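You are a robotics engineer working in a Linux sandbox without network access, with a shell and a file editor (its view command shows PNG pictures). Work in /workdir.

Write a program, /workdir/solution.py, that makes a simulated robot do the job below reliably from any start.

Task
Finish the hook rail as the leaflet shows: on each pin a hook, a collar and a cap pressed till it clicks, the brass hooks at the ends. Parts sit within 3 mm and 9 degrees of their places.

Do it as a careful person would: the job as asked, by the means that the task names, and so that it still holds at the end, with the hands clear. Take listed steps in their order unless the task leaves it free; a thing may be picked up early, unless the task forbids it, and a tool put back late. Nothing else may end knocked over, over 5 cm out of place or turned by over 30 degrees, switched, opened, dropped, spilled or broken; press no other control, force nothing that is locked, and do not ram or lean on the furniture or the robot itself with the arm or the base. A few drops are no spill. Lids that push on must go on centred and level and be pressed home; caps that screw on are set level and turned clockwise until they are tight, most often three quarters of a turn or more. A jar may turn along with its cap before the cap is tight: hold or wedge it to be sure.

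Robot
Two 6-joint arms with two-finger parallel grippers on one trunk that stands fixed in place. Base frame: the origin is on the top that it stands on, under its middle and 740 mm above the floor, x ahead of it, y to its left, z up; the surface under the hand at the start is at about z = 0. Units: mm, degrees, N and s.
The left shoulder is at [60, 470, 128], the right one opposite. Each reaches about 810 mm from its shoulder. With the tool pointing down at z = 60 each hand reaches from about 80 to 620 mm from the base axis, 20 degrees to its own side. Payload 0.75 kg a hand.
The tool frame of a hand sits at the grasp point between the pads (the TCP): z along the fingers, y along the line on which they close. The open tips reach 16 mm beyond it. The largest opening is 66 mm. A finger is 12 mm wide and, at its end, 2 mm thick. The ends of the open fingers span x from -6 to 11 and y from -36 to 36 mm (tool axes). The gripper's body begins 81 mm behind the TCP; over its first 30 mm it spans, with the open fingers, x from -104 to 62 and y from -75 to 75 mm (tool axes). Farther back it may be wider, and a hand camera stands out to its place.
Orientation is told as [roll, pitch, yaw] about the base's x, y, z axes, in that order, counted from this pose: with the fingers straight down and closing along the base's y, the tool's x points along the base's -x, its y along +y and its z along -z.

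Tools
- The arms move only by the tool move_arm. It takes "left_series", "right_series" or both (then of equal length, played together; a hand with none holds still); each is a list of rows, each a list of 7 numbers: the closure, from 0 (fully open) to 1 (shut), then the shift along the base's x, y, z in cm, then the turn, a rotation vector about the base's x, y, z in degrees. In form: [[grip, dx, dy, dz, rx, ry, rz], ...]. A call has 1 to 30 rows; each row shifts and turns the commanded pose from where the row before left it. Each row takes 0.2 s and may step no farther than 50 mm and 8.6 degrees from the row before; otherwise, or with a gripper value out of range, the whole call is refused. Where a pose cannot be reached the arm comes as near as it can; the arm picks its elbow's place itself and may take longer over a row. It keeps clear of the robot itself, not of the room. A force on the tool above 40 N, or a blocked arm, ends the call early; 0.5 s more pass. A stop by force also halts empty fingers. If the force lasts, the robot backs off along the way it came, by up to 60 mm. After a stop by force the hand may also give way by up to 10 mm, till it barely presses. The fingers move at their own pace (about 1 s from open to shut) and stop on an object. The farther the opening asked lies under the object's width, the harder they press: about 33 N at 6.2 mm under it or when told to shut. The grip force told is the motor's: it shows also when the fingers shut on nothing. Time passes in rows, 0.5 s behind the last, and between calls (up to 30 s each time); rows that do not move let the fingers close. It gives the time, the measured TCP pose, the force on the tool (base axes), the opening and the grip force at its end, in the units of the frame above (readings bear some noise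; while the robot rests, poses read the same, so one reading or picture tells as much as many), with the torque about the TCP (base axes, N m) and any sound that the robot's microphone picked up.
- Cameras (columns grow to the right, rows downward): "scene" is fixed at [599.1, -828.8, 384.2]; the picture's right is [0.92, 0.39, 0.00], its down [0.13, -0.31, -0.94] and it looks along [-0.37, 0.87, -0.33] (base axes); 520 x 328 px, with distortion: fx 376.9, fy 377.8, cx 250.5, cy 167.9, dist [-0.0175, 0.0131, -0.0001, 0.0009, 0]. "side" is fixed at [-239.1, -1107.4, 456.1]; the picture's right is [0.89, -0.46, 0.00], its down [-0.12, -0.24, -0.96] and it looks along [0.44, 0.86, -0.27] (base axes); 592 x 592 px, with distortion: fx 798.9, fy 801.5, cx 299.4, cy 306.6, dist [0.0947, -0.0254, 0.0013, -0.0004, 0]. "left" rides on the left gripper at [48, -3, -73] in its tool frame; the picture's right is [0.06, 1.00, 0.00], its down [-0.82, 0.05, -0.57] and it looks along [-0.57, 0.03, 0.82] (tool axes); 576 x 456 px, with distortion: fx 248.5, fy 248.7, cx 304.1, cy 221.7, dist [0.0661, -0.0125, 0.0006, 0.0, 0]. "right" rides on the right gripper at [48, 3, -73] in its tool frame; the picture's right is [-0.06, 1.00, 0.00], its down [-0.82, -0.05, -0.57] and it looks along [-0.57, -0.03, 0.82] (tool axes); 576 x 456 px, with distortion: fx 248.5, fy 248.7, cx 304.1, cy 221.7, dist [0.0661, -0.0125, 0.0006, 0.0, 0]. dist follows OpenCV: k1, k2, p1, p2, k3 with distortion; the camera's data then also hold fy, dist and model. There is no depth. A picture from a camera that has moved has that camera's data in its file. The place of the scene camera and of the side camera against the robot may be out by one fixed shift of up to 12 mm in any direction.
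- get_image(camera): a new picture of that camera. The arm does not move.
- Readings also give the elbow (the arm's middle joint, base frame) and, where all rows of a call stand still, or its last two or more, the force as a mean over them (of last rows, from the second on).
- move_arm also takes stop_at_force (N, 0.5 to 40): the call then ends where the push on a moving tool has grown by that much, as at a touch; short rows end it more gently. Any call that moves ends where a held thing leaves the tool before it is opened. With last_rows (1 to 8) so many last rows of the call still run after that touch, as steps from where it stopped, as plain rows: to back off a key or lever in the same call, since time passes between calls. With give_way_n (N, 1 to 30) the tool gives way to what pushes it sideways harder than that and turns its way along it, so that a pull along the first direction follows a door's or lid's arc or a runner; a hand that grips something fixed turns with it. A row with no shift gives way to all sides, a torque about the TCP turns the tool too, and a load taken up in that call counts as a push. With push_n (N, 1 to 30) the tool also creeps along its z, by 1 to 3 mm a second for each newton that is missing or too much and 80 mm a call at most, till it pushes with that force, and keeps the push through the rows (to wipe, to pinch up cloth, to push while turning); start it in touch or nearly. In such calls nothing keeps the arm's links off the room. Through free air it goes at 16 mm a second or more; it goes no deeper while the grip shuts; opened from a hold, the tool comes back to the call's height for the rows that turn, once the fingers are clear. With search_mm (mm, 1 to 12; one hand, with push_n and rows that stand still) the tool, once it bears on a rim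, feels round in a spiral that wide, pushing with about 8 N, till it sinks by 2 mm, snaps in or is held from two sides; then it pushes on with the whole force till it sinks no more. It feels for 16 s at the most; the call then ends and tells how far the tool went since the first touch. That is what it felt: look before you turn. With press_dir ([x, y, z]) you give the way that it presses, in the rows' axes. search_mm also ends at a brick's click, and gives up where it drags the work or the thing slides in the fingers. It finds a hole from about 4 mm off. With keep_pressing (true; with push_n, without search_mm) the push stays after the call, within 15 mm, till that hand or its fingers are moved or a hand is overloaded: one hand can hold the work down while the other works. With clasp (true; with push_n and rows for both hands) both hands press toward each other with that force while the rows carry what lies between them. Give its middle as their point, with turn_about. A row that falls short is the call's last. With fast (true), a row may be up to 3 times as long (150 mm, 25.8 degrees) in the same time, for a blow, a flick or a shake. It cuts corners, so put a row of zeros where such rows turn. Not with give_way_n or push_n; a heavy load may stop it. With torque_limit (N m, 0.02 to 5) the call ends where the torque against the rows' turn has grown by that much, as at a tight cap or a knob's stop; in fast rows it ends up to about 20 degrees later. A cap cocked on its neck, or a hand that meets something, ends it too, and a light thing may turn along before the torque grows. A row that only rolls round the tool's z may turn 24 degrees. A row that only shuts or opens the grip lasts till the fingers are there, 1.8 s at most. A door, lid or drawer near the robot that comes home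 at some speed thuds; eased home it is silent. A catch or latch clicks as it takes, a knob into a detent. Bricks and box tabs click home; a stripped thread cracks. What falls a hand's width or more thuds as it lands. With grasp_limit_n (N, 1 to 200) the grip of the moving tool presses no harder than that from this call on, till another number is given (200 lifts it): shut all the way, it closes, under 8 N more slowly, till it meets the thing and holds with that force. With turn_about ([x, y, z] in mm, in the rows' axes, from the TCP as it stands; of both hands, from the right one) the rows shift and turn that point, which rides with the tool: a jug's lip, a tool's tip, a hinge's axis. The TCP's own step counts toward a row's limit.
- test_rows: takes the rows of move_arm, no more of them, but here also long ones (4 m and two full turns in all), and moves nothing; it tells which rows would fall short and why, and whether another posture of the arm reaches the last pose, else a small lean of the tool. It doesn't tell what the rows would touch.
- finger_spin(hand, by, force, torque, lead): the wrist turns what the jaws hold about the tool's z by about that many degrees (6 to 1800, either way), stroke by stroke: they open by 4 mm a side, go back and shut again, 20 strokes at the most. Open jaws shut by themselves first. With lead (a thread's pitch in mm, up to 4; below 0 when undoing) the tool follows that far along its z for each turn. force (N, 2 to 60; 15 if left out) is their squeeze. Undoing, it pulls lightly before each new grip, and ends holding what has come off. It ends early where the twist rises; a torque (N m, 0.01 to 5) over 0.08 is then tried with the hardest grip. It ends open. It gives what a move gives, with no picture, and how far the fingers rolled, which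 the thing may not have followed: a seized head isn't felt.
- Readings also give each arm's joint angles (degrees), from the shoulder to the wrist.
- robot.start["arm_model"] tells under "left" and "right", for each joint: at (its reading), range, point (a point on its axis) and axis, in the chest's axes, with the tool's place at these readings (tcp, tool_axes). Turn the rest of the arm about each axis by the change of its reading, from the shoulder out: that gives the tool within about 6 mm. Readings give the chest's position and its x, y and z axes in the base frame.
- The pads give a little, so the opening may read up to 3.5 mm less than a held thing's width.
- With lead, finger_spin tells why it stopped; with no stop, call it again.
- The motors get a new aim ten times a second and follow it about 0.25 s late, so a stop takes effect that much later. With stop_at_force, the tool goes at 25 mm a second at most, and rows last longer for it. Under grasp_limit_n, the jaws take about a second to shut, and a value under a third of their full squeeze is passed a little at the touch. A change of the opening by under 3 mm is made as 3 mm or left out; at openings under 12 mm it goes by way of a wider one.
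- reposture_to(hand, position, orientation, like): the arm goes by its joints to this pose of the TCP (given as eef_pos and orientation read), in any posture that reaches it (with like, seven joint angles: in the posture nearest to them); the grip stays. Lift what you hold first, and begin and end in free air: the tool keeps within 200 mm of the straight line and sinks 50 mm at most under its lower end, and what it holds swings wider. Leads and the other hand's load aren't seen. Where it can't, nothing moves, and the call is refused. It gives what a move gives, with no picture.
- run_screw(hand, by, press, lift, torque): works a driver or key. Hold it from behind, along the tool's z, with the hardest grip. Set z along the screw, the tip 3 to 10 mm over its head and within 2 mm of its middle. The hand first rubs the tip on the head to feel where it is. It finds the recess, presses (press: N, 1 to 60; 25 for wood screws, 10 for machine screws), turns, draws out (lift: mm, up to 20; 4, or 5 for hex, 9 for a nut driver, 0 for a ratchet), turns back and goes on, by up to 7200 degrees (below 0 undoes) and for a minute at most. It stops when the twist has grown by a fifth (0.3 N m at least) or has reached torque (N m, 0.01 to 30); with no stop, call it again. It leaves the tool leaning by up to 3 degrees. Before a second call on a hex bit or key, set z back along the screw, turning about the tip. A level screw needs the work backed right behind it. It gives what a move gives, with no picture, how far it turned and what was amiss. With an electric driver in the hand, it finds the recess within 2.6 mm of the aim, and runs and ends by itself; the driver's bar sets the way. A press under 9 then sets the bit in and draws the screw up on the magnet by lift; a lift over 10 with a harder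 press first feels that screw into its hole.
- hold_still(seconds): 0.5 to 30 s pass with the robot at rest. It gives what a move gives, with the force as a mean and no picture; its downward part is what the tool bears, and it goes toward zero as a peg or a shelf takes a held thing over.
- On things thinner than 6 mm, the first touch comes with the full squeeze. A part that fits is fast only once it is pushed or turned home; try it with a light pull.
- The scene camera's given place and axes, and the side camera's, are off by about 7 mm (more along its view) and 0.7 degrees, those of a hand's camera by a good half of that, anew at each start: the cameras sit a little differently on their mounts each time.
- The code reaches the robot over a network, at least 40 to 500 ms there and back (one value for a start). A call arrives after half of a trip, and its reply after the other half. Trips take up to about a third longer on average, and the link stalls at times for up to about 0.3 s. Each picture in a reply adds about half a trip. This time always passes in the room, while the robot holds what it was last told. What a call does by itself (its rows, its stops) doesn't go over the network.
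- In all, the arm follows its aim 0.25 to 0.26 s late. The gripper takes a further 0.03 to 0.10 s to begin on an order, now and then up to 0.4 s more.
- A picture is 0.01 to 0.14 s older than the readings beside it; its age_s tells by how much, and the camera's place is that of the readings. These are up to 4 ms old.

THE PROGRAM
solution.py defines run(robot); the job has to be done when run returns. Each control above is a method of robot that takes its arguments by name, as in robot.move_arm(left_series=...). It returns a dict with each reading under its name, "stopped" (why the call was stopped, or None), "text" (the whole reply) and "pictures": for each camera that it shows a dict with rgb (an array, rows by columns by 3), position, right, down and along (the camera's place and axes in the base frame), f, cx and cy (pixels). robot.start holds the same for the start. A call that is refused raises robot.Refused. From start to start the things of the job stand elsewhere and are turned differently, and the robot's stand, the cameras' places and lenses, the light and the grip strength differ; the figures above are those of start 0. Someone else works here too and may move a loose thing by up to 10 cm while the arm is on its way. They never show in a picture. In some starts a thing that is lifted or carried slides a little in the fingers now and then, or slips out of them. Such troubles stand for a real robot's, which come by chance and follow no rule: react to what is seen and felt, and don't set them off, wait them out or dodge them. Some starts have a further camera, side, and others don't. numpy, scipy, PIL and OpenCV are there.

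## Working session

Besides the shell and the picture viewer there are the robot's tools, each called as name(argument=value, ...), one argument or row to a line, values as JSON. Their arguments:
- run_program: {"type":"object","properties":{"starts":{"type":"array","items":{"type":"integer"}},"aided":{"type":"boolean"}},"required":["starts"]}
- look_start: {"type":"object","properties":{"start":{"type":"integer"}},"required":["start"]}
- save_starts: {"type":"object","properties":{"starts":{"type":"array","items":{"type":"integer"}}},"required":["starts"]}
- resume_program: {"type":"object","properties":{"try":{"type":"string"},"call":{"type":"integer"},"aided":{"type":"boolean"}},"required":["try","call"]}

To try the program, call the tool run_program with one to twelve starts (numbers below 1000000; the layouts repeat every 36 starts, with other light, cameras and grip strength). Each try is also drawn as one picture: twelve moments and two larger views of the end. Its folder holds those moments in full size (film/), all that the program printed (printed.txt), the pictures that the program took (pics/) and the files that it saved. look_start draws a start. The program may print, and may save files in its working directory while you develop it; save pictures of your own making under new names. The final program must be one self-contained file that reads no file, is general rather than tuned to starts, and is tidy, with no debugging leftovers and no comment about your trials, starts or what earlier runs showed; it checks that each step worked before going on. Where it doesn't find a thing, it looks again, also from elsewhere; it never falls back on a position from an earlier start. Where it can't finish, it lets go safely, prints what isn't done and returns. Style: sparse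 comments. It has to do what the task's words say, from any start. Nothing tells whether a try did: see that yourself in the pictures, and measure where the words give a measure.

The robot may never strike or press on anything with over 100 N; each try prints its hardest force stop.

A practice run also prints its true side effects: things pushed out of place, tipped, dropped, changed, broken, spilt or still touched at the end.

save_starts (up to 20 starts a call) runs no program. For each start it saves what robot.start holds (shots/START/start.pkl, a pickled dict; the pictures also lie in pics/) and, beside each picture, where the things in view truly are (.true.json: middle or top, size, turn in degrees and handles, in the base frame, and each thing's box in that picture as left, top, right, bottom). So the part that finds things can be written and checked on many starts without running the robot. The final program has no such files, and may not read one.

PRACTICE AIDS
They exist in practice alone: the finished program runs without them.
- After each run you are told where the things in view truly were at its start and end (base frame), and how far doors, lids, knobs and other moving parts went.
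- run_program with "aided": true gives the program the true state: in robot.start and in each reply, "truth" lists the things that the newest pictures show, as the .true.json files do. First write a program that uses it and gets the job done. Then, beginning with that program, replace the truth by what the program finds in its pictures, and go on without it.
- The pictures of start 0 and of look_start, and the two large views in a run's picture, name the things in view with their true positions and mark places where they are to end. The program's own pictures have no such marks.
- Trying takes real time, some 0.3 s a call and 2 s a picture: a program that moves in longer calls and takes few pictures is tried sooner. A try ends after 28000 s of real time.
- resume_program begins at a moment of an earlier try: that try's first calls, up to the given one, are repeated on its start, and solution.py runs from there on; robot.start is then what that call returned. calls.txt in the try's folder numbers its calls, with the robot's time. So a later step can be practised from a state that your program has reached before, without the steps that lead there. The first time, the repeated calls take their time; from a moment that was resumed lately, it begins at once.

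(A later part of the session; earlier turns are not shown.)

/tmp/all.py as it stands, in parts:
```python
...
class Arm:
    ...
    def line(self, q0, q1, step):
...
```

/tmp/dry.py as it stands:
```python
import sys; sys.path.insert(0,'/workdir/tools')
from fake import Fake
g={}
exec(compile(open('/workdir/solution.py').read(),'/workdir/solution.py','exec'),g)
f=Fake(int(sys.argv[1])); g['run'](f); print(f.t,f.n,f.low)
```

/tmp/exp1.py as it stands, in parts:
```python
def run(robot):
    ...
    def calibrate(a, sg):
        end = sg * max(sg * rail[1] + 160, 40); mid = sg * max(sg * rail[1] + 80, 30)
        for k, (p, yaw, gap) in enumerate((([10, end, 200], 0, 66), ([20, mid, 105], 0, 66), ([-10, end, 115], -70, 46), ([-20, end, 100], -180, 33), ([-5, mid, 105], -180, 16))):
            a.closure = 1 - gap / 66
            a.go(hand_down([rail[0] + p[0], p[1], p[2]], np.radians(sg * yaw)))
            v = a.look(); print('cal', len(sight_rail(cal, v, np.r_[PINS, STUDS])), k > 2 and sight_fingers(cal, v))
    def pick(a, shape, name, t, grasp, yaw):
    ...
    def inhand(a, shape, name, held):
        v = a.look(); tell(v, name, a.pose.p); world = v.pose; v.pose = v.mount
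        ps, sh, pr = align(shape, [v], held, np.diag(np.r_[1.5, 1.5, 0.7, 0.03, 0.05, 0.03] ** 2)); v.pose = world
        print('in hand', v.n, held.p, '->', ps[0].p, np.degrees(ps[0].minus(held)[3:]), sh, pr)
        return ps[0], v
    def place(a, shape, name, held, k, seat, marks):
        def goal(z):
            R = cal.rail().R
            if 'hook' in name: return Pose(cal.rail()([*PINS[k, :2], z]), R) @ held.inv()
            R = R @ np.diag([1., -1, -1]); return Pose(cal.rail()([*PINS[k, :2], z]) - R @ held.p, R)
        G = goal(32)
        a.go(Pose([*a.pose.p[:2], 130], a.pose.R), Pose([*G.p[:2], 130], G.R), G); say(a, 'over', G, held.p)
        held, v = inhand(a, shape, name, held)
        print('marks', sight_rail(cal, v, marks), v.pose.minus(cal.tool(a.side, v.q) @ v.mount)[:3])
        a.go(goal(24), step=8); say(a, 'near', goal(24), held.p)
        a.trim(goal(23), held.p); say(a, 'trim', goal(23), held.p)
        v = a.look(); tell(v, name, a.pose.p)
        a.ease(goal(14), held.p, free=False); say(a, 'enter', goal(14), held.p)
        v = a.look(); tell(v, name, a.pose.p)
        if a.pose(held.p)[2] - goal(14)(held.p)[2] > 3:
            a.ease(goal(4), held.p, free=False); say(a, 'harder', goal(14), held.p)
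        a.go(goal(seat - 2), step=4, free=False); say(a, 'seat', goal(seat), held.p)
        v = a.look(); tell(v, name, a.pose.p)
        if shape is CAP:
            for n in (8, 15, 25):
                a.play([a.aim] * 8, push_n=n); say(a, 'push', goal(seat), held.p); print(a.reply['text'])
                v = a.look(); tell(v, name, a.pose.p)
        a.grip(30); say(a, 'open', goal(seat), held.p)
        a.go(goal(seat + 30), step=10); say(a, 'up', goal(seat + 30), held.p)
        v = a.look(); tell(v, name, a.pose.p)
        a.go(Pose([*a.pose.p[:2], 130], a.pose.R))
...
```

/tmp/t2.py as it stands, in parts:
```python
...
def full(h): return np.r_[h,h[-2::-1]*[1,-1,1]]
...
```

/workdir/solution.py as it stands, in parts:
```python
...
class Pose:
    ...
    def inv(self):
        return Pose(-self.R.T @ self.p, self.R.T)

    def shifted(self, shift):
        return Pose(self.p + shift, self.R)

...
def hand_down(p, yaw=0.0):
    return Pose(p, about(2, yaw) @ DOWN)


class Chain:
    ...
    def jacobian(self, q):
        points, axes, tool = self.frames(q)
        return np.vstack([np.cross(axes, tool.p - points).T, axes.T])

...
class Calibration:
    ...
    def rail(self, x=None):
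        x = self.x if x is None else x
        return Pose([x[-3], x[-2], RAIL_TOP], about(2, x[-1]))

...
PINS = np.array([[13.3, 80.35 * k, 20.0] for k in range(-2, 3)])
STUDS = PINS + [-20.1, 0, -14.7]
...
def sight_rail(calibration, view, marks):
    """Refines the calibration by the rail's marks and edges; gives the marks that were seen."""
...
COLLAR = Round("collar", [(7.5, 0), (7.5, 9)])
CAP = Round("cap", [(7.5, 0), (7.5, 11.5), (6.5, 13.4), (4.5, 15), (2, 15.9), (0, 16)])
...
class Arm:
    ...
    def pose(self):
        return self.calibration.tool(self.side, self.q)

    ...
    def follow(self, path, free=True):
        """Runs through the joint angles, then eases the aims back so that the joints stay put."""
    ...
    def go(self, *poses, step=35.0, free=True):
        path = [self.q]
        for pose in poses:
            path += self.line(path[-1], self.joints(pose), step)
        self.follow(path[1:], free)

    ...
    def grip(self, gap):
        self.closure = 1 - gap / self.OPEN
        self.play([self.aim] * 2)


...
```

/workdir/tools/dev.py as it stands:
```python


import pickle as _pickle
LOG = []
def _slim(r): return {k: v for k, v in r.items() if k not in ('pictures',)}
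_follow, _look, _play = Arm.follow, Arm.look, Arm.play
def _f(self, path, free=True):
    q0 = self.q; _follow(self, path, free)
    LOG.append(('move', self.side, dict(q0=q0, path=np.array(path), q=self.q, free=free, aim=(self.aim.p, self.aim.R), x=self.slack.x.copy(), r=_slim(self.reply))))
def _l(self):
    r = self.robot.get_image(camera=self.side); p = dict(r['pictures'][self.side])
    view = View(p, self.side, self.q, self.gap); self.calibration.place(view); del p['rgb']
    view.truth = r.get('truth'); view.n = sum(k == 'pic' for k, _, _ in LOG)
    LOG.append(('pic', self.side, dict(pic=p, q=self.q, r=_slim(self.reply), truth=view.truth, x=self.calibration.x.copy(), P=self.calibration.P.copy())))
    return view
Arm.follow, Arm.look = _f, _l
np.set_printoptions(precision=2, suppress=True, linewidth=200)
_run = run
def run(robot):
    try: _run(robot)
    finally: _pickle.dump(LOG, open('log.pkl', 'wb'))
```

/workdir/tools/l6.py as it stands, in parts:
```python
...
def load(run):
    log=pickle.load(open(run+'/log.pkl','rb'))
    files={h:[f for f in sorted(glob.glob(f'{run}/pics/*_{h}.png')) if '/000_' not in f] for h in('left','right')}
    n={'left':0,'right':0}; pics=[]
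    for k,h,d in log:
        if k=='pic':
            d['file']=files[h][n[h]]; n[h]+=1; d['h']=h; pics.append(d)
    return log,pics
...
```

```bash
cd /tmp && python -c "import matplotlib; print(matplotlib.__version__)"; cat > k4.py <<'E'
import pickle,numpy as np,cv2
np.set_printoptions(precision=2,suppress=True,linewidth=220)
im=np.full((640,1280,3),255,np.uint8)
for r,s in enumerate((0,1)):
    o=pickle.load(open(f'/workdir/runs/008_start{s}/out.pkl','rb'))
    print('rest',[x[2] for x in o if x[0]=='rest'][::3])
    for c,j in enumerate((4,3,2,1)):
        A=np.array([x[1][j] for x in o if x[0]==f's{j}']); Q=np.array([x[2] for x in o if x[0]==f's{j}'])
        sc=140/np.abs(A).max(); Q=Q-Q[0]*(np.arange(6)!=j); Q[:,j]-=Q[:,j].mean()
        cv2.line(im,(c*320+20,r*320+300),(c*320+300,r*320+20),(200,200,200))
        for jj in range(6):
            P=np.c_[c*320+160+A*sc,r*320+160-Q[:,jj]*sc].astype(np.int32)
            if jj==j:
                cv2.polylines(im,[P],False,(0,0,255),1,cv2.LINE_AA)
                for p in P: cv2.circle(im,tuple(p),2,(0,0,200),-1)
            else: cv2.polylines(im,[P],False,[(0,0,0),(0,160,0),(255,0,0),(200,0,200),(200,160,0),(128,128,128)][jj],1,cv2.LINE_AA)
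        cv2.putText(im,f'j{j} +-{np.abs(A).max():.1f}',(c*320+10,r*320+20),0,0.6,(0,0,0))
    for tag in ('rep','dith','dith2'):
        D=np.array([x[2]-x[1] for x in o if x[0]==tag]); print(tag); print(D.T[2:])
cv2.imwrite('/tmp/k4.png',im)
E
python k4.py
```

```text
rest [array([-0.07,  2.07, -1.08,  0.02,  2.24, -0.07]), array([-0.07,  2.01, -1.12,  0.04,  2.2 , -0.06])]
rep
[[-1.14 -1.16 -1.05 -1.16 -1.12 -1.12 -1.21 -1.24 -1.29 -1.32]
 [-0.06 -0.22 -0.14 -0.23 -0.15 -0.15 -0.32 -0.12 -0.13 -0.23]
 [ 1.73  1.85  2.21  2.31  2.24  2.21  2.39  2.02  2.04  2.24]
 [ 0.01 -0.01 -0.09 -0.08  0.03  0.04 -0.05  0.03  0.04 -0.05]]
dith
[[-1.43 -1.31 -1.31 -1.4  -1.44 -1.4  -1.5  -1.61 -1.44 -1.58]
 [-0.05  0.27  0.26  0.02 -0.13 -0.19 -0.08 -0.11 -0.02 -0.14]
 [ 2.77  2.45  2.44  2.66  2.66  2.56  2.76  2.57  2.28  2.67]
 [-0.03 -0.11 -0.12 -0.05 -0.05 -0.01 -0.14  0.18  0.13  0.18]]
dith2
[[-1.5  -1.46 -1.49 -1.37 -1.43 -1.29 -1.34 -1.33 -1.41 -1.36]
 [-0.25 -0.19 -0.27 -0.1  -0.27 -0.11 -0.11 -0.35 -0.3  -0.28]
 [ 2.56  2.59  2.63  2.29  2.43  2.23  2.25  2.43  2.56  2.39]
 [ 0.12  0.3   0.3   0.24  0.25  0.11  0.17  0.23  0.2   0.39]]
rest [array([-0.16,  1.72,  0.06,  0.34,  1.21, -0.12]), array([-0.16,  1.75, -0.28,  0.28,  1.44, -0.11])]
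rep
[[-0.26 -0.17 -0.17 -0.28 -0.25 -0.31 -0.36 -0.32 -0.53 -0.52]
 [ 0.12  0.02 -0.09  0.12  0.08  0.21  0.12 -0.19 -0.11  0.09]
 [ 0.9   1.02  1.19  1.29  0.93  1.09  1.15  1.24  1.33  1.41]
 [-0.22  0.01 -0.08 -0.04 -0.12 -0.24 -0.05 -0.06  0.01 -0.12]]
dith
[[-0.49 -0.4  -0.37 -0.52 -0.6  -0.59 -0.61 -0.53 -0.46 -0.55]
 [ 0.23  0.23  0.14  0.12  0.03  0.04  0.03  0.11  0.18 -0.04]
 [ 1.61  1.51  1.55  1.76  1.87  1.81  1.79  1.64  1.58  1.67]
 [ 0.01  0.01  0.03 -0.07  0.04  0.1   0.09  0.15  0.11 -0.04]]
dith2
[[-0.36 -0.44 -0.56 -0.59 -0.6  -0.53 -0.41 -0.37 -0.42 -0.4 ]
 [-0.01 -0.15 -0.1  -0.22 -0.04 -0.27 -0.09 -0.21 -0.24 -0.02]
 [ 1.46  1.49  1.63  1.53  1.74  1.72  1.39  1.64  1.34  1.28]
 [ 0.1   0.09  0.18  0.29  0.23  0.23  0.28  0.44  0.43  0.36]]Traceback (most recent call last):
  File "<string>", line 1, in <module>
    import matplotlib; print(matplotlib.__version__)
    ^^^^^^^^^^^^^^^^^
ModuleNotFoundError: No module named 'matplotlib'
```

View /tmp/k4.png

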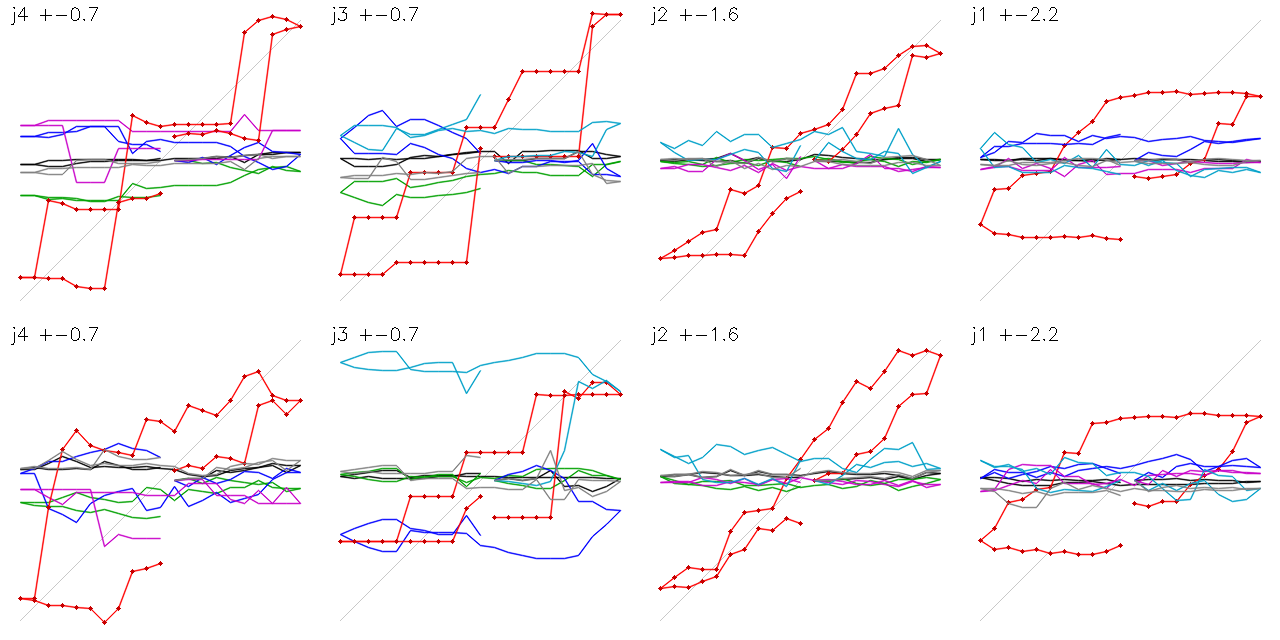

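```bash
cd /workdir && python - <<'E'
s=open('/tmp/exp1.py').read()
i=s.index("    def place(")
s=s[:i]+'''    rng = np.random.default_rng(int(rail[1]) + 500)
    def trials(a, shape, name, held, k, marks, n):
        def goal(z, off=(0, 0)):
            R = cal.rail().R
            if 'hook' in name: return Pose(cal.rail()([*(PINS[k, :2] + off), z]), R) @ held.inv()
            R = R @ np.diag([1., -1, -1]); return Pose(cal.rail()([*(PINS[k, :2] + off), z]) - R @ held.p, R)
        err = lambda: a.pose(held.p) - goal(0)(held.p)
        G = goal(32)
        a.go(Pose([*a.pose.p[:2], 130], a.pose.R), Pose([*G.p[:2], 130], G.R), G)
        for i in range(n):
            if i % 4 == 0:
                held, v = inhand(a, shape, name, held)
                cal.P[-3:, -3:] += np.diag([0.5, 0.5, 0.003]) ** 2
                sight_rail(cal, v, marks); print('rail', cal.x[-3:])
            ang = rng.uniform(0, 6.3); off = rng.uniform(0, 1.5) * np.array([np.cos(ang), np.sin(ang)])
            a.go(goal(23, off), step=5); e0 = err()
            q = a.q.copy(); J = a.chain.jacobian(q); J[:3] += np.cross(J[3:].T, a.pose.R @ held.p).T
            d = np.eye(6)[1] * (17.0 - e0[2]) / J[2, 1]
            a.follow([q + d / 2, q + d], False); e1 = err(); F1 = a.reply[a.side + '_contact_force']
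            ws = []
            for r in (0.8, 1.4, 2.0, 2.6):
                if err()[2] < 18.8: break
                path = []
                for t in np.arange(11) * 2 * np.pi / 10:
                    p = q + d; p[3:5] += np.linalg.solve(J[:2, 3:5], r * np.array([np.cos(t), np.sin(t)]) - e1[:2]); path.append(p)
                a.follow(path, False); ws.append(err().round(1).tolist())
            print('TRY', name[:5], 'hover', e0, 'sunk', e1, F1, 'wig', ws)
            a.go(Pose(a.pose.p + [0, 0, 12], a.pose.R), step=5, free=False)
            a.go(goal(32), step=5)
        a.go(Pose([*a.pose.p[:2], 130], a.pose.R))
    L, R = arms['left'], arms['right']
    L.go(hand_down([260, 400, 230])); calibrate(R, -1)
    near = lambda name: min([t for t in T if t['name'] == name and t['centre'][2] > 18], key=lambda t: np.hypot(t['centre'][0] - 350, t['centre'][1] + 250))
    for shape, name, z in ((COLLAR, 'metal collar', 18), (CAP, 'cream dome cap', 19)):
        t = near(name)
        held = pick(R, shape, name, t, [-3.25, 0, z], np.radians(120)); home = R.pose
        trials(R, shape, name, held, 0, np.r_[PINS[1:3], STUDS[1:3]], 16)
        R.go(Pose([*home.p[:2], 130], home.R), home); R.go(home.shifted([0, 0, -25]), step=8, free=False); R.grip(36); R.go(home)
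'''
open('/tmp/exp3.py','w').write(s)
E
cat src/*.py /tmp/exp3.py tools/dev.py > solution.py; cd /tmp; timeout 300 python dry.py 0 2>&1 | tail -3; cat >> /workdir/solution.py <<'E'
_run2 = run
def run(robot):
    _run2(robot); print('.\n' * 1500)
E
```

```text
TRY cream hover [-1.25  0.5  23.18] sunk [-1.93 -0.12 17.01] [-0.5, 0.4, 0.2] wig []
TRY cream hover [-0.04  0.17 23.18] sunk [-0.71 -0.45 17.01] [-0.5, 0.4, 0.2] wig []
252.999999999996 21 0.0010764664505131805
```

run_program(
  starts=[0,1,13,22],
  aided=true,
)

```text
start 0: the program ran to its end; ended at 382 s after 211 calls; force stops 0; side effects: none; picture: runs/009_start0/film.png
truly, at the start (base frame, mm): tall brass hook middle [309.0, 360.0, 47.0], turned -90.0 degrees; metal collar middle [509.0, -216.0, 23.0], turned 174.0 degrees; short steel hook middle [421.0, 445.0, 38.0], turned -147.0 degrees; metal collar middle [509.0, -302.0, 23.0], turned -18.0 degrees; short steel hook middle [385.0, 345.0, 38.0], turned 57.0 degrees; metal collar middle [429.0, -406.0, 23.0], turned -114.0 degrees; short steel hook middle [424.0, 284.0, 38.0], turned 150.0 degrees; metal collar middle [390.0, -244.0, 23.0], turned -166.0 degrees; tall brass hook middle [309.0, 290.0, 47.0], turned -90.0 degrees; metal collar middle [410.0, -340.0, 23.0], turned -90.0 degrees; cream dome cap middle [308.0, -174.0, 26.0], turned 98.0 degrees; cream dome cap middle [331.0, -280.0, 26.0], turned -81.0 degrees; cream dome cap middle [361.0, -398.0, 26.0], turned -16.0 degrees; cream dome cap middle [275.0, -259.0, 26.0], turned 14.0 degrees; cream dome cap middle [290.0, -397.0, 26.0], turned 171.0 degrees; pinned red rail middle [365.0, 10.0, 36.0], turned -90.0 degrees
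truly, at the end (base frame, mm): tall brass hook middle [309.0, 360.0, 47.0], turned -90.0 degrees; metal collar middle [509.0, -216.0, 23.0], turned 174.0 degrees; short steel hook middle [421.0, 445.0, 38.0], turned -147.0 degrees; metal collar middle [509.0, -302.0, 23.0], turned -18.0 degrees; short steel hook middle [385.0, 345.0, 38.0], turned 57.0 degrees; metal collar middle [429.0, -406.0, 23.0], turned -114.0 degrees; short steel hook middle [424.0, 284.0, 38.0], turned 150.0 degrees; metal collar middle [392.0, -245.0, 23.0], turned -171.0 degrees; tall brass hook middle [309.0, 290.0, 47.0], turned -90.0 degrees; metal collar middle [410.0, -340.0, 23.0], turned -90.0 degrees; cream dome cap middle [308.0, -174.0, 26.0], turned 98.0 degrees; cream dome cap middle [330.0, -281.0, 26.0], turned -82.0 degrees; cream dome cap middle [361.0, -398.0, 26.0], turned -16.0 degrees; cream dome cap middle [275.0, -259.0, 26.0], turned 14.0 degrees; cream dome cap middle [290.0, -397.0, 26.0], turned 171.0 degrees; pinned red rail middle [365.0, 9.0, 36.0], turned -90.0 degrees

.
.
.
.
.
.
.
.
.
.
.
.
.
.
.
.
.
.
.
.
.
.
.
.
.
.
.
.
.
.
.
.
.
.
.
.
.
.
.
.
.
.
.
.
.
.
.
.
.
.
.
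.
.
.
.
.
.
.
.
.
.
.
.
.
.
.
.
.
.
.
.
.
.
.
.
.
.
.
.
.
.
.
.
.
.
.
.
.
.
.
.
.
.
.
.
.
.
.
.
.
.
.
.
.
.
.
.
.
.
.
.
.
.
.
.
.
.
.
.
.
.
.
.
.
.
.
.
.
.
.
.
.
.
.
.
.
.
.
.
.
.
.
.
.
.
.
.
.
.
.
.
.
.
.
.
.
.
.
.
.
.
.
.
.
.
.
.
.
.
.
.
.
.
.
.
.
.
.
.
.
.
.
.
.
.
.
.
.
.
.
.
.
.
.
.
.
.
.
.
.
.
.
.
.
.
.
.
.
.
.
.
.
.
.
.
.
.
.
.
.
.
.
.
.
.
.
.
.
.
.
.
.
.
.
.
.
.
.
.
.
.
.
.
.
.
.
.
.
.
.
.
.
.
.
.
.
.
.
.
.
.
.
.
.
.
.
.
.
.
.
.
.
.
.
.
.
.
.
.
.
.
.
.
.
.
.
.
.
.
.
.
.
.
.
.
.
.
.
.
.
.
.
.
.
.
.
.
.
.
.
.
.
.
.
.
.
.
.
.
.
.
.
.
.
.
.
.
.
.
.
.
.
.
.
.
.
.
.
.
.
.
.
.
.
.
.
.
.
.
.
.
.
.
.
.
.
.
.
.
.
.
.
.
.
.
.
.
.
.
.
.
.
.
.
.
.
.
.
.
.
.
.
.
.
.
.
.
.
.
.
.
.
.
.
.
.
.
.
.
.
.
.
.
.
.
.
.
.
.
.
.
.
.
.
.
.
.
.
.
.
.
.
.
.
.
.
.
.
.
.
.
.
.
.
.
.
.
.
.
.
.
.
.
.
.
.
.
.
.
.
.
.
.
.
.
.
.
.
.
.
.
.
.
.
.
.
.
.
.
.
.
.
.
.
.
.
.
.
.
.
.
.
.
.
.
.
.
.
.
.
.
.
.
.
.
.
.
.
.
.
.
.
.
.
.
.
.
.
.
.
.
.
.
.
.
.
.
.
.
.
.
.
.
.
.
.
.
.
.
.
.
.
.
.
.
.
.
.
.
.
.
.
.
.
.
.
.
.
.
.
.
.
.
.
.
.
.
.
.
.
.
.
.
.
.
.
.
.
.
.
.
.
.
.
.
.
.
.
.
.
.
.
.
.
.
.
.
.
.
.
.
.
.
.
.
.
.
.
.
.
.
.
.
.
.
.
.
.
.
.
.
.
.
.
.
.
.
.
.
.
.
.
.
.
.
.
.
.
.
.
.
.
.
.
.
.
.
.
.
.
.
.
.
.
.
.
.
.
.
.
.
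.
.
.
.
.
.
.
.
.
.
.
.
.
.
.
.
.
.
.
.
.
.
.
.
.
.
.
.
.
.
.
.
.
.
.
.
.
.
.
.
.
.
.
.
.
.
.
.
.
.
.
.
.
.
.
.
.
.
.
.
.
.
.
.
.
.
.
.
.
.
.
.
.
.
.
.
.
.
.
.
.
.
.
.
.
.
.
.
.
.
.
.
.
.
.
.
.
.
.
.
.
.
.
.
.
.
.
.
.
.
.
.
.
.
.
.
.
.
.
.
.
.
.
.
.
.
.
.
.
.
.
.
.
.
.
.
.
.
.
.
.
.
.
.
.
.
.
.
.
.
.
.
.
.
.
.
.
.
.
.
.
.
.
.
.
.
.
.
.
.
.
.
.
.
.
.
.
.
.
.
.
.
.
.
.
.
.
.
.
.
.
.
.
.
.
.
.
.
.
.
.
.
.
.
.
.
.
.
.
.
.
.
.
.
.
.
.
.
.
.
.
.
.
.
.
.
.
.
.
.
.
.
.
.
.
.
.
.
.
.
.
.
.
.
.
.
.
.
.
.
.
.
.
.
.
.
.
.
.
.
.
.
.
.
.
.
.
.
.
.
.
.
.
.
.
.
.
.
.
.
.
.
.
.
.
.
.
.
.
.
.
.
.
.
.
.
.
.
.
.
.
.
.
.
.
.
.
.
.
.
.
.
.
.
.
.
.
.
.
.
.
.
.
.
.
.
.
.
.
.
.
.
.
.
.
.
.
.
.
.
.
.
.
.
.
.
.
.
.
.
.
.
.
.
.
.
.
.
.
.
.
.
.
.
.
.
.
.
.
.
.
.
.
.
.
.
.
.
.
.
.
.
.
.
.
.
.
.
.
.
.
.
.
.
.
.
.
.
.
.
.
.
.
.
.
.
.
.
.
.
.
.
.
.
.
.
.
.
.
.
.
.
.
.
.
.
.
.
.
.
.
.
.
.
.
.
.
.
.
.
.
.
.
.
.
.
.
.
.
.
.
.
.
.
.
.
.
.
.
.
.
.
.
.
.
.
.
.
.
.
.
.
.
.
.
.
.
.
.
.
.
.
.
.
.
.
.
.
.
.
.
.
.
.
.
.
.
.
.
.
.
.
.
.
.
.
.
.
.
.
.
.
.
.
.
.
.
.
.
.
.
.
.
.
.
.
.
.
.
.
.
.
.
.
.
.
.
.
.
.
.
.
.
.
.
.
.
.
.
.
.
.
.
.
.
.
.
.
.
.
.
.
.
.
.
.
.
.
.
.
.
.
.
.
.
.
.
.
.
.
.
.
.
.
.
.
.
.
.
.
.
.
.
.
.
.
.
.

start 1: the program ran to its end; ended at 404 s after 207 calls; force stops 0; side effects: none; picture: runs/009_start1/film.png
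truly, at the start (base frame, mm): tall brass hook middle [309.0, 410.0, 47.0], turned -90.0 degrees; metal collar middle [465.0, -200.0, 23.0], turned -90.0 degrees; short steel hook middle [379.0, 417.0, 38.0], turned 131.0 degrees; metal collar middle [509.0, -255.0, 23.0], turned -42.0 degrees; short steel hook middle [447.0, 400.0, 38.0], turned -99.0 degrees; metal collar middle [466.0, -376.0, 23.0], turned 13.0 degrees; short steel hook middle [425.0, 334.0, 38.0], turned -99.0 degrees; metal collar middle [427.0, -237.0, 23.0], turned -69.0 degrees; tall brass hook middle [309.0, 340.0, 47.0], turned -90.0 degrees; metal collar middle [405.0, -331.0, 23.0], turned 92.0 degrees; cream dome cap middle [371.0, -187.0, 26.0], turned -78.0 degrees; cream dome cap middle [335.0, -260.0, 26.0], turned -90.0 degrees; cream dome cap middle [365.0, -322.0, 26.0], turned 146.0 degrees; cream dome cap middle [255.0, -164.0, 26.0], turned -126.0 degrees; cream dome cap middle [280.0, -290.0, 26.0], turned -90.0 degrees; pinned red rail middle [365.0, 60.0, 36.0], turned -90.0 degrees
truly, at the end (base frame, mm): tall brass hook middle [309.0, 410.0, 47.0], turned -90.0 degrees; metal collar middle [465.0, -200.0, 23.0], turned -90.0 degrees; short steel hook middle [379.0, 417.0, 38.0], turned 131.0 degrees; metal collar middle [509.0, -255.0, 23.0], turned -42.0 degrees; short steel hook middle [447.0, 399.0, 38.0], turned -99.0 degrees; metal collar middle [466.0, -376.0, 23.0], turned 13.0 degrees; short steel hook middle [425.0, 334.0, 38.0], turned -99.0 degrees; metal collar middle [428.0, -232.0, 23.0], turned -83.0 degrees; tall brass hook middle [309.0, 340.0, 47.0], turned -90.0 degrees; metal collar middle [405.0, -331.0, 23.0], turned 92.0 degrees; cream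 dome cap middle [371.0, -187.0, 26.0], turned -78.0 degrees; cream dome cap middle [334.0, -261.0, 26.0], turned -89.0 degrees; cream dome cap middle [365.0, -322.0, 26.0], turned 146.0 degrees; cream dome cap middle [255.0, -164.0, 26.0], turned -126.0 degrees; cream dome cap middle [280.0, -290.0, 26.0], turned -90.0 degrees; green cloth middle [343.0, -562.0, 19.0], its own corners [[441.0, -643.0, 1.0], [351.0, -503.0, 4.0], [385.0, -471.0, 18.0], [211.0, -664.0, 1.0]], 31% lying open

.
.
.
.
.
.
.
.
.
.
.
.
.
.
.
.
.
.
.
.
.
.
.
.
.
.
.
.
.
.
.
.
.
.
.
.
.
.
.
.
.
.
.
.
.
.
.
.
.
.
.
.
.
.
.
.
.
.
.
.
.
.
.
.
.
.
.
.
.
.
.
.
.
.
.
.
.
.
.
.
.
.
.
.
.
.
.
.
.
.
.
.
.
.
.
.
.
.
.
.
.
.
.
.
.
.
.
.
.
.
.
.
.
.
.
.
.
.
.
.
.
.
.
.
.
.
.
.
.
.
.
.
.
.
.
.
.
.
.
.
.
.
.
.
.
.
.
.
.
.
.
.
.
.
.
.
.
.
.
.
.
.
.
.
.
.
.
.
.
.
.
.
.
.
.
.
.
.
.
.
.
.
.
.
.
.
.
.
.
.
.
.
.
.
.
.
.
.
.
.
.
.
.
.
.
.
.
.
.
.
.
.
.
.
.
.
.
.
.
.
.
.
.
.
.
.
.
.
.
.
.
.
.
.
.
.
.
.
.
.
.
.
.
.
.
.
.
.
.
.
.
.
.
.
.
.
.
.
.
.
.
.
.
.
.
.
.
.
.
.
.
.
.
.
.
.
.
.
.
.
.
.
.
.
.
.
.
.
.
.
.
.
.
.
.
.
.
.
.
.
.
.
.
.
.
.
.
.
.
.
.
.
.
.
.
.
.
.
.
.
.
.
.
.
.
.
.
.
.
.
.
.
.
.
.
.
.
.
.
.
.
.
.
.
.
.
.
.
.
.
.
.
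.
.
.
.
.
.
.
.
.
.
.
.
.
.
.
.
.
.
.
.
.
.
.
.
.
.
.
.
.
.
.
.
.
.
.
.
.
.
.
.
.
.
.
.
.
.
.
.
.
.
.
.
.
.
.
.
.
.
.
.
.
.
.
.
.
.
.
.
.
.
.
.
.
.
.
.
.
.
.
.
.
.
.
.
.
.
.
.
.
.
.
.
.
.
.
.
.
.
.
.
.
.
.
.
.
.
.
.
.
.
.
.
.
.
.
.
.
.
.
.
.
.
.
.
.
.
.
.
.
.
.
.
.
.
.
.
.
.
.
.
.
.
.
.
.
.
.
.
.
.
.
.
.
.
.
.
.
.
.
.
.
.
.
.
.
.
.
.
.
.
.
.
.
.
.
.
.
.
.
.
.
.
.
.
.
.
.
.
.
.
.
.
.
.
.
.
.
.
.
.
.
.
.
.
.
.
.
.
.
.
.
.
.
.
.
.
.
.
.
.
.
.
.
.
.
.
.
.
.
.
.
.
.
.
.
.
.
.
.
.
.
.
.
.
.
.
.
.
.
.
.
.
.
.
.
.
.
.
.
.
.
.
.
.
.
.
.
.
.
.
.
.
.
.
.
.
.
.
.
.
.
.
.
.
.
.
.
.
.
.
.
.
.
.
.
.
.
.
.
.
.
.
.
.
.
.
.
.
.
.
.
.
.
.
.
.
.
.
.
.
.
.
.
.
.
.
.
.
.
.
.
.
.
.
.
.
.
.
.
.
.
.
.
.
.
.
.
.
.
.
.
.
.
.
.
.
.
.
.
.
.
.
.
.
.
.
.
.
.
.
.
.
.
.
.
.
.
.
.
.
.
.
.
.
.
.
.
.
.
.
.
.
.
.
.
.
.
.
.
.
.
.
.
.
.
.
.
.
.
.
.
.
.
.
.
.
.
.
.
.
.
.
.
.
.
.
.
.
.
.
.
.
.
.
.
.
.
.
.
.
.
.
.
.
.
.
.
.
.
.
.
.
.
.
.
.
.
.
.
.
.
.
.
.
.
.
.
.
.
.
.
.
.
.
.
.
.
.
.
.
.
.
.
.
.
.
.
.
.
.
.
.
.
.
.
.
.
.
.
.
.
.
.
.
.
.
.
.
.
.
.
.
.
.
.
.
.
.
.
.
.
.
.
.
.
.
.
.
.
.
.
.
.
.
.
.
.
.
.
.
.
.
.
.
.
.
.
.
.
.
.
.
.
.
.
.
.
.
.
.
.
.
.
.
.
.
.
.
.
.
.
.
.
.
.
.
.
.
.
.
.
.
.
.
.
.
.
.
.
.
.
.
.
.
.
.
.
.
.
.
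.
.
.
.
.
.
.
.
.
.
.
.
.
.
.
.
.
.
.
.
.
.
.
.
.
.
.
.
.
.
.
.
.
.
.
.
.
.
.
.
.
.
.
.
.
.
.
.
.
.
.
.
.
.
.
.
.
.
.
.
.
.
.
.
.
.
.
.
.
.
.
.
.
.
.
.
.
.
.
.
.
.
.
.
.
.
.
.
.
.
.
.
.
.
.
.
.
.
.
.
.
.
.
.
.
.
.
.
.
.
.
.
.
.
.
.
.
.
.
.
.
.
.
.
.
.
.
.
.
.
.
.
.
.
.
.
.
.
.
.
.
.
.
.
.
.
.
.
.
.
.
.
.
.
.
.
.
.
.
.
.
.
.
.
.
.
.
.
.
.
.
.
.
.
.
.
.
.
.
.
.
.
.
.
.
.
.
.
.
.
.
.
.
.
.
.
.
.
.
.
.
.
.
.
.
.
.
.
.
.
.
.
.
.
.
.
.
.
.
.
.
.
.
.
.
.
.
.
.
.
.
.
.
.
.
.
.
.
.
.
.
.
.
.
.
.
.
.
.
.
.
.
.
.
.
.
.
.
.
.
.
.
.
.
.
.
.
.
.
.
.
.
.
.
.
.
.
.
.
.
.
.
.
.
.
.
.
.
.
.
.
.
.
.
.
.
.

start 13: the program ran to its end; ended at 332 s after 194 calls; force stops 0; side effects: none; picture: runs/009_start13/film.png
truly, at the start (base frame, mm): tall brass hook middle [309.0, 310.0, 47.0], turned -90.0 degrees; metal collar middle [458.0, -263.0, 23.0], turned -11.0 degrees; short steel hook middle [510.0, 385.0, 38.0], turned 62.0 degrees; metal collar middle [481.0, -333.0, 23.0], turned 8.0 degrees; short steel hook middle [432.0, 280.0, 38.0], turned -90.0 degrees; metal collar middle [445.0, -380.0, 23.0], turned 81.0 degrees; short steel hook middle [498.0, 255.0, 38.0], turned 106.0 degrees; metal collar middle [427.0, -308.0, 23.0], turned -109.0 degrees; tall brass hook middle [309.0, 240.0, 47.0], turned -90.0 degrees; metal collar middle [410.0, -390.0, 23.0], turned -90.0 degrees; cream dome cap middle [302.0, -181.0, 26.0], turned 70.0 degrees; cream dome cap middle [380.0, -324.0, 26.0], turned -89.0 degrees; cream dome cap middle [344.0, -387.0, 26.0], turned 103.0 degrees; cream dome cap middle [250.0, -293.0, 26.0], turned -116.0 degrees; cream dome cap middle [280.0, -390.0, 26.0], turned -90.0 degrees; pinned red rail middle [365.0, -40.0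, 36.0], turned -90.0 degrees
truly, at the end (base frame, mm): tall brass hook middle [309.0, 310.0, 47.0], turned -90.0 degrees; metal collar middle [458.0, -263.0, 23.0], turned -11.0 degrees; short steel hook middle [510.0, 384.0, 38.0], turned 62.0 degrees; metal collar middle [481.0, -333.0, 23.0], turned 8.0 degrees; short steel hook middle [432.0, 280.0, 38.0], turned -90.0 degrees; metal collar middle [445.0, -380.0, 23.0], turned 81.0 degrees; short steel hook middle [498.0, 255.0, 38.0], turned 106.0 degrees; metal collar middle [429.0, -306.0, 23.0], turned -111.0 degrees; tall brass hook middle [309.0, 240.0, 47.0], turned -90.0 degrees; metal collar middle [410.0, -390.0, 23.0], turned -90.0 degrees; cream dome cap middle [302.0, -181.0, 26.0], turned 70.0 degrees; cream dome cap middle [384.0, -322.0, 26.0], turned -88.0 degrees; cream dome cap middle [344.0, -387.0, 26.0], turned 103.0 degrees; cream dome cap middle [250.0, -293.0, 26.0], turned -116.0 degrees; cream dome cap middle [280.0, -390.0, 26.0], turned -90.0 degrees; pinned red rail middle [366.0, -40.0, 36.0], turned -90.0 degrees

.
.
.
.
.
.
.
.
.
.
.
.
.
.
.
.
.
.
.
.
.
.
.
.
.
.
.
.
.
.
.
.
.
.
.
.
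.
.
.
.
.
.
.
.
.
.
.
.
.
.
.
.
.
.
.
.
.
.
.
.
.
.
.
.
.
.
.
.
.
.
.
.
.
.
.
.
.
.
.
.
.
.
.
.
.
.
.
.
.
.
.
.
.
.
.
.
.
.
.
.
.
.
.
.
.
.
.
.
.
.
.
.
.
.
.
.
.
.
.
.
.
.
.
.
.
.
.
.
.
.
.
.
.
.
.
.
.
.
.
.
.
.
.
.
.
.
.
.
.
.
.
.
.
.
.
.
.
.
.
.
.
.
.
.
.
.
.
.
.
.
.
.
.
.
.
.
.
.
.
.
.
.
.
.
.
.
.
.
.
.
.
.
.
.
.
.
.
.
.
.
.
.
.
.
.
.
.
.
.
.
.
.
.
.
.
.
.
.
.
.
.
.
.
.
.
.
.
.
.
.
.
.
.
.
.
.
.
.
.
.
.
.
.
.
.
.
.
.
.
.
.
.
.
.
.
.
.
.
.
.
.
.
.
.
.
.
.
.
.
.
.
.
.
.
.
.
.
.
.
.
.
.
.
.
.
.
.
.
.
.
.
.
.
.
.
.
.
.
.
.
.
.
.
.
.
.
.
.
.
.
.
.
.
.
.
.
.
.
.
.
.
.
.
.
.
.
.
.
.
.
.
.
.
.
.
.
.
.
.
.
.
.
.
.
.
.
.
.
.
.
.
.
.
.
.
.
.
.
.
.
.
.
.
.
.
.
.
.
.
.
.
.
.
.
.
.
.
.
.
.
.
.
.
.
.
.
.
.
.
.
.
.
.
.
.
.
.
.
.
.
.
.
.
.
.
.
.
.
.
.
.
.
.
.
.
.
.
.
.
.
.
.
.
.
.
.
.
.
.
.
.
.
.
.
.
.
.
.
.
.
.
.
.
.
.
.
.
.
.
.
.
.
.
.
.
.
.
.
.
.
.
.
.
.
.
.
.
.
.
.
.
.
.
.
.
.
.
.
.
.
.
.
.
.
.
.
.
.
.
.
.
.
.
.
.
.
.
.
.
.
.
.
.
.
.
.
.
.
.
.
.
.
.
.
.
.
.
.
.
.
.
.
.
.
.
.
.
.
.
.
.
.
.
.
.
.
.
.
.
.
.
.
.
.
.
.
.
.
.
.
.
.
.
.
.
.
.
.
.
.
.
.
.
.
.
.
.
.
.
.
.
.
.
.
.
.
.
.
.
.
.
.
.
.
.
.
.
.
.
.
.
.
.
.
.
.
.
.
.
.
.
.
.
.
.
.
.
.
.
.
.
.
.
.
.
.
.
.
.
.
.
.
.
.
.
.
.
.
.
.
.
.
.
.
.
.
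.
.
.
.
.
.
.
.
.
.
.
.
.
.
.
.
.
.
.
.
.
.
.
.
.
.
.
.
.
.
.
.
.
.
.
.
.
.
.
.
.
.
.
.
.
.
.
.
.
.
.
.
.
.
.
.
.
.
.
.
.
.
.
.
.
.
.
.
.
.
.
.
.
.
.
.
.
.
.
.
.
.
.
.
.
.
.
.
.
.
.
.
.
.
.
.
.
.
.
.
.
.
.
.
.
.
.
.
.
.
.
.
.
.
.
.
.
.
.
.
.
.
.
.
.
.
.
.
.
.
.
.
.
.
.
.
.
.
.
.
.
.
.
.
.
.
.
.
.
.
.
.
.
.
.
.
.
.
.
.
.
.
.
.
.
.
.
.
.
.
.
.
.
.
.
.
.
.
.
.
.
.
.
.
.
.
.
.
.
.
.
.
.
.
.
.
.
.
.
.
.
.
.
.
.
.
.
.
.
.
.
.
.
.
.
.
.
.
.
.
.
.
.
.
.
.
.
.
.
.
.
.
.
.
.
.
.
.
.
.
.
.
.
.
.
.
.
.
.
.
.
.
.
.
.
.
.
.
.
.
.
.
.
.
.
.
.
.
.
.
.
.
.
.
.
.
.
.
.
.
.
.
.
.
.
.
.
.
.
.
.
.
.
.
.
.
.
.
.
.
.
.
.
.
.
.
.
.
.
.
.
.
.
.
.
.
.
.
.
.
.
.
.
.
.
.
.
.
.
.
.
.
.
.
.
.
.
.
.
.
.
.
.
.
.
.
.
.
.
.
.
.
.
.
.
.
.
.
.
.
.
.
.
.
.
.
.
.
.
.
.
.
.
.
.
.
.
.
.
.
.
.
.
.
.
.
.
.
.
.
.
.
.
.
.
.
.
.
.
.
.
.
.
.
.
.
.
.
.
.
.
.
.
.
.
.
.
.
.
.
.
.
.
.
.
.
.
.
.
.
.
.
.
.
.
.
.
.
.
.
.
.
.
.
.
.
.
.
.
.
.
.
.
.
.
.
.
.
.
.
.
.
.
.
.
.
.
.
.
.
.
.
.
.
.
.
.
.
.
.
.
.
.
.
.
.
.
.
.
.
.
.
.
.
.
.
.
.
.
.
.
.
.
.
.
.
.
.
.
.
.
.
.
.
.
.
.
.
.
.
.
.
.
.
.
.
.
.
.
.
.
.
.
.
.
.
.
.
.
.
.
.
.
.
.
.
.
.
.
.
.
.
.
.
.
.
.
.
.
.
.
.
.
.
.
.
.
.
.
.
.
.
.
.
.
.
.
.
.
.
.
.
.
.
.
.
.
.
.
.
.
.
.
.
.
.
.
.
.
.
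.
.
.
.
.
.
.
.
.
.
.
.
.

start 22: the program ran to its end; ended at 354 s after 200 calls; force stops 0; side effects: none; picture: runs/009_start22/film.png
truly, at the start (base frame, mm): tall brass hook middle [259.0, 310.0, 47.0], turned -90.0 degrees; metal collar middle [420.0, -342.0, 23.0], turned 6.0 degrees; short steel hook middle [439.0, 329.0, 38.0], turned 160.0 degrees; metal collar middle [428.0, -389.0, 23.0], turned -52.0 degrees; short steel hook middle [346.0, 273.0, 38.0], turned 160.0 degrees; metal collar middle [441.0, -435.0, 23.0], turned 111.0 degrees; short steel hook middle [432.0, 233.0, 38.0], turned 46.0 degrees; metal collar middle [372.0, -358.0, 23.0], turned 70.0 degrees; tall brass hook middle [259.0, 240.0, 47.0], turned -90.0 degrees; metal collar middle [354.0, -458.0, 23.0], turned -17.0 degrees; cream dome cap middle [266.0, -328.0, 26.0], turned 139.0 degrees; cream dome cap middle [315.0, -379.0, 26.0], turned -100.0 degrees; cream dome cap middle [270.0, -472.0, 26.0], turned -11.0 degrees; cream dome cap middle [175.0, -286.0, 26.0], turned 128.0 degrees; cream dome cap middle [241.0, -440.0, 26.0], turned 3.0 degrees; pinned red rail middle [315.0, -40.0, 36.0], turned -90.0 degrees
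truly, at the end (base frame, mm): tall brass hook middle [259.0, 310.0, 47.0], turned -90.0 degrees; metal collar middle [420.0, -342.0, 23.0], turned 6.0 degrees; short steel hook middle [439.0, 329.0, 38.0], turned 160.0 degrees; metal collar middle [428.0, -389.0, 23.0], turned -52.0 degrees; short steel hook middle [346.0, 273.0, 38.0], turned 160.0 degrees; metal collar middle [441.0, -435.0, 23.0], turned 111.0 degrees; short steel hook middle [432.0, 233.0, 38.0], turned 46.0 degrees; metal collar middle [376.0, -358.0, 23.0], turned 52.0 degrees; tall brass hook middle [259.0, 240.0, 47.0], turned -90.0 degrees; metal collar middle [354.0, -458.0, 23.0], turned -17.0 degrees; cream dome cap middle [266.0, -328.0, 26.0], turned 140.0 degrees; cream dome cap middle [315.0, -379.0, 26.0], turned -100.0 degrees; cream dome cap middle [270.0, -472.0, 26.0], turned -11.0 degrees; cream dome cap middle [175.0, -286.0, 26.0], turned 128.0 degrees; cream dome cap middle [241.0, -440.0, 26.0], turned 3.0 degrees; pinned red rail middle [315.0, -40.0, 36.0], turned -90.0 degrees

.
.
.
.
.
.
.
.
.
.
.
.
.
.
.
.
.
.
.
.
.
.
.
.
.
.
.
.
.
.
.
.
.
.
.
.
.
.
.
.
.
.
.
.
.
.
.
.
.
.
.
.
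.
.
.
.
.
.
.
.
.
.
.
.
.
.
.
.
.
.
.
.
.
.
.
.
.
.
.
.
.
.
.
.
.
.
.
.
.
.
.
.
.
.
.
.
.
.
.
.
.
.
.
.
.
.
.
.
.
.
.
.
.
.
.
.
.
.
.
.
.
.
.
.
.
.
.
.
.
.
.
.
.
.
.
.
.
.
.
.
.
.
.
.
.
.
.
.
.
.
.
.
.
.
.
.
.
.
.
.
.
.
.
.
.
.
.
.
.
.
.
.
.
.
.
.
.
.
.
.
.
.
.
.
.
.
.
.
.
.
.
.
.
.
.
.
.
.
.
.
.
.
.
.
.
.
.
.
.
.
.
.
.
.
.
.
.
.
.
.
.
.
.
.
.
.
.
.
.
.
.
.
.
.
.
.
.
.
.
.
.
.
.
.
.
.
.
.
.
.
.
.
.
.
.
.
.
.
.
.
.
.
.
.
.
.
.
.
.
.
.
.
.
.
.
.
.
.
.
.
.
.
.
.
.
.
.
.
.
.
.
.
.
.
.
.
.
.
.
.
.
.
.
.
.
.
.
.
.
.
.
.
.
.
.
.
.
.
.
.
.
.
.
.
.
.
.
.
.
.
.
.
.
.
.
.
.
.
.
.
.
.
.
.
.
.
.
.
.
.
.
.
.
.
.
.
.
.
.
.
.
.
.
.
.
.
.
.
.
.
.
.
.
.
.
.
.
.
.
.
.
.
.
.
.
.
.
.
.
.
.
.
.
.
.
.
.
.
.
.
.
.
.
.
.
.
.
.
.
.
.
.
.
.
.
.
.
.
.
.
.
.
.
.
.
.
.
.
.
.
.
.
.
.
.
.
.
.
.
.
.
.
.
.
.
.
.
.
.
.
.
.
.
.
.
.
.
.
.
.
.
.
.
.
.
.
.
.
.
.
.
.
.
.
.
.
.
.
.
.
.
.
.
.
.
.
.
.
.
.
.
.
.
.
.
.
.
.
.
.
.
.
.
.
.
.
.
.
.
.
.
.
.
.
.
.
.
.
.
.
.
.
.
.
.
.
.
.
.
.
.
.
.
.
.
.
.
.
.
.
.
.
.
.
.
.
.
.
.
.
.
.
.
.
.
.
.
.
.
.
.
.
.
.
.
.
.
.
.
.
.
.
.
.
.
.
.
.
.
.
.
.
.
.
.
.
.
.
.
.
.
.
.
.
.
.
.
.
.
.
.
.
.
.
.
.
.
.
.
.
.
.
.
.
.
.
.
.
.
.
.
.
.
.
.
.
.
.
.
.
.
.
.
.
.
.
.
.
.
.
.
.
.
.
.
.
.
.
.
.
.
.
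.
.
.
.
.
.
.
.
.
.
.
.
.
.
.
.
.
.
.
.
.
.
.
.
.
.
.
.
.
.
.
.
.
.
.
.
.
.
.
.
.
.
.
.
.
.
.
.
.
.
.
.
.
.
.
.
.
.
.
.
.
.
.
.
.
.
.
.
.
.
.
.
.
.
.
.
.
.
.
.
.
.
.
.
.
.
.
.
.
.
.
.
.
.
.
.
.
.
.
.
.
.
.
.
.
.
.
.
.
.
.
.
.
.
.
.
.
.
.
.
.
.
.
.
.
.
.
.
.
.
.
.
.
.
.
.
.
.
.
.
.
.
.
.
.
.
.
.
.
.
.
.
.
.
.
.
.
.
.
.
.
.
.
.
.
.
.
.
.
.
.
.
.
.
.
.
.
.
.
.
.
.
.
.
.
.
.
.
.
.
.
.
.
.
.
.
.
.
.
.
.
.
.
.
.
.
.
.
.
.
.
.
.
.
.
.
.
.
.
.
.
.
.
.
.
.
.
.
.
.
.
.
.
.
.
.
.
.
.
.
.
.
.
.
.
.
.
.
.
.
.
.
.
.
.
.
.
.
.
.
.
.
.
.
.
.
.
.
.
.
.
.
.
.
.
.
.
.
.
.
.
.
.
.
.
.
.
.
.
.
.
.
.
.
.
.
.
.
.
.
.
.
.
.
.
.
.
.
.
.
.
.
.
.
.
.
.
.
.
.
.
.
.
.
.
.
.
.
.
.
.
.
.
.
.
.
.
.
.
.
.
.
.
.
.
.
.
.
.
.
.
.
.
.
.
.
.
.
.
.
.
.
.
.
.
.
.
.
.
.
.
.
.
.
.
.
.
.
.
.
.
.
.
.
.
.
.
.
.
.
.
.
.
.
.
.
.
.
.
.
.
.
.
.
.
.
.
.
.
.
.
.
.
.
.
.
.
.
.
.
.
.
.
.
.
.
.
.
.
.
.
.
.
.
.
.
.
.
.
.
.
.
.
.
.
.
.
.
.
.
.
.
.
.
.
.
.
.
.
.
.
.
.
.
.
.
.
.
.
.
.
.
.
.
.
.
.
.
.
.
.
.
.
.
.
.
.
.
.
.
.
.
.
.
.
.
.
.
.
.
.
.
.
.
.
.
.
.
.
.
.
.
.
.
.
.
.
.
.
.
.
.
.
.
.
.
.
.
.
.
.
.
.
.
.
.
.
.
.
.
.
.
.
.
.
.
.
.
.
.
.
.
.
.
.
.
.
.
.
.
.
.
.
.
.
.
.
.
.
.
.
.
.
.
.
.
.
.
.
.
.
.
.
.
.
.
.
.
.
.
.
.
.
.
.
.
.
```

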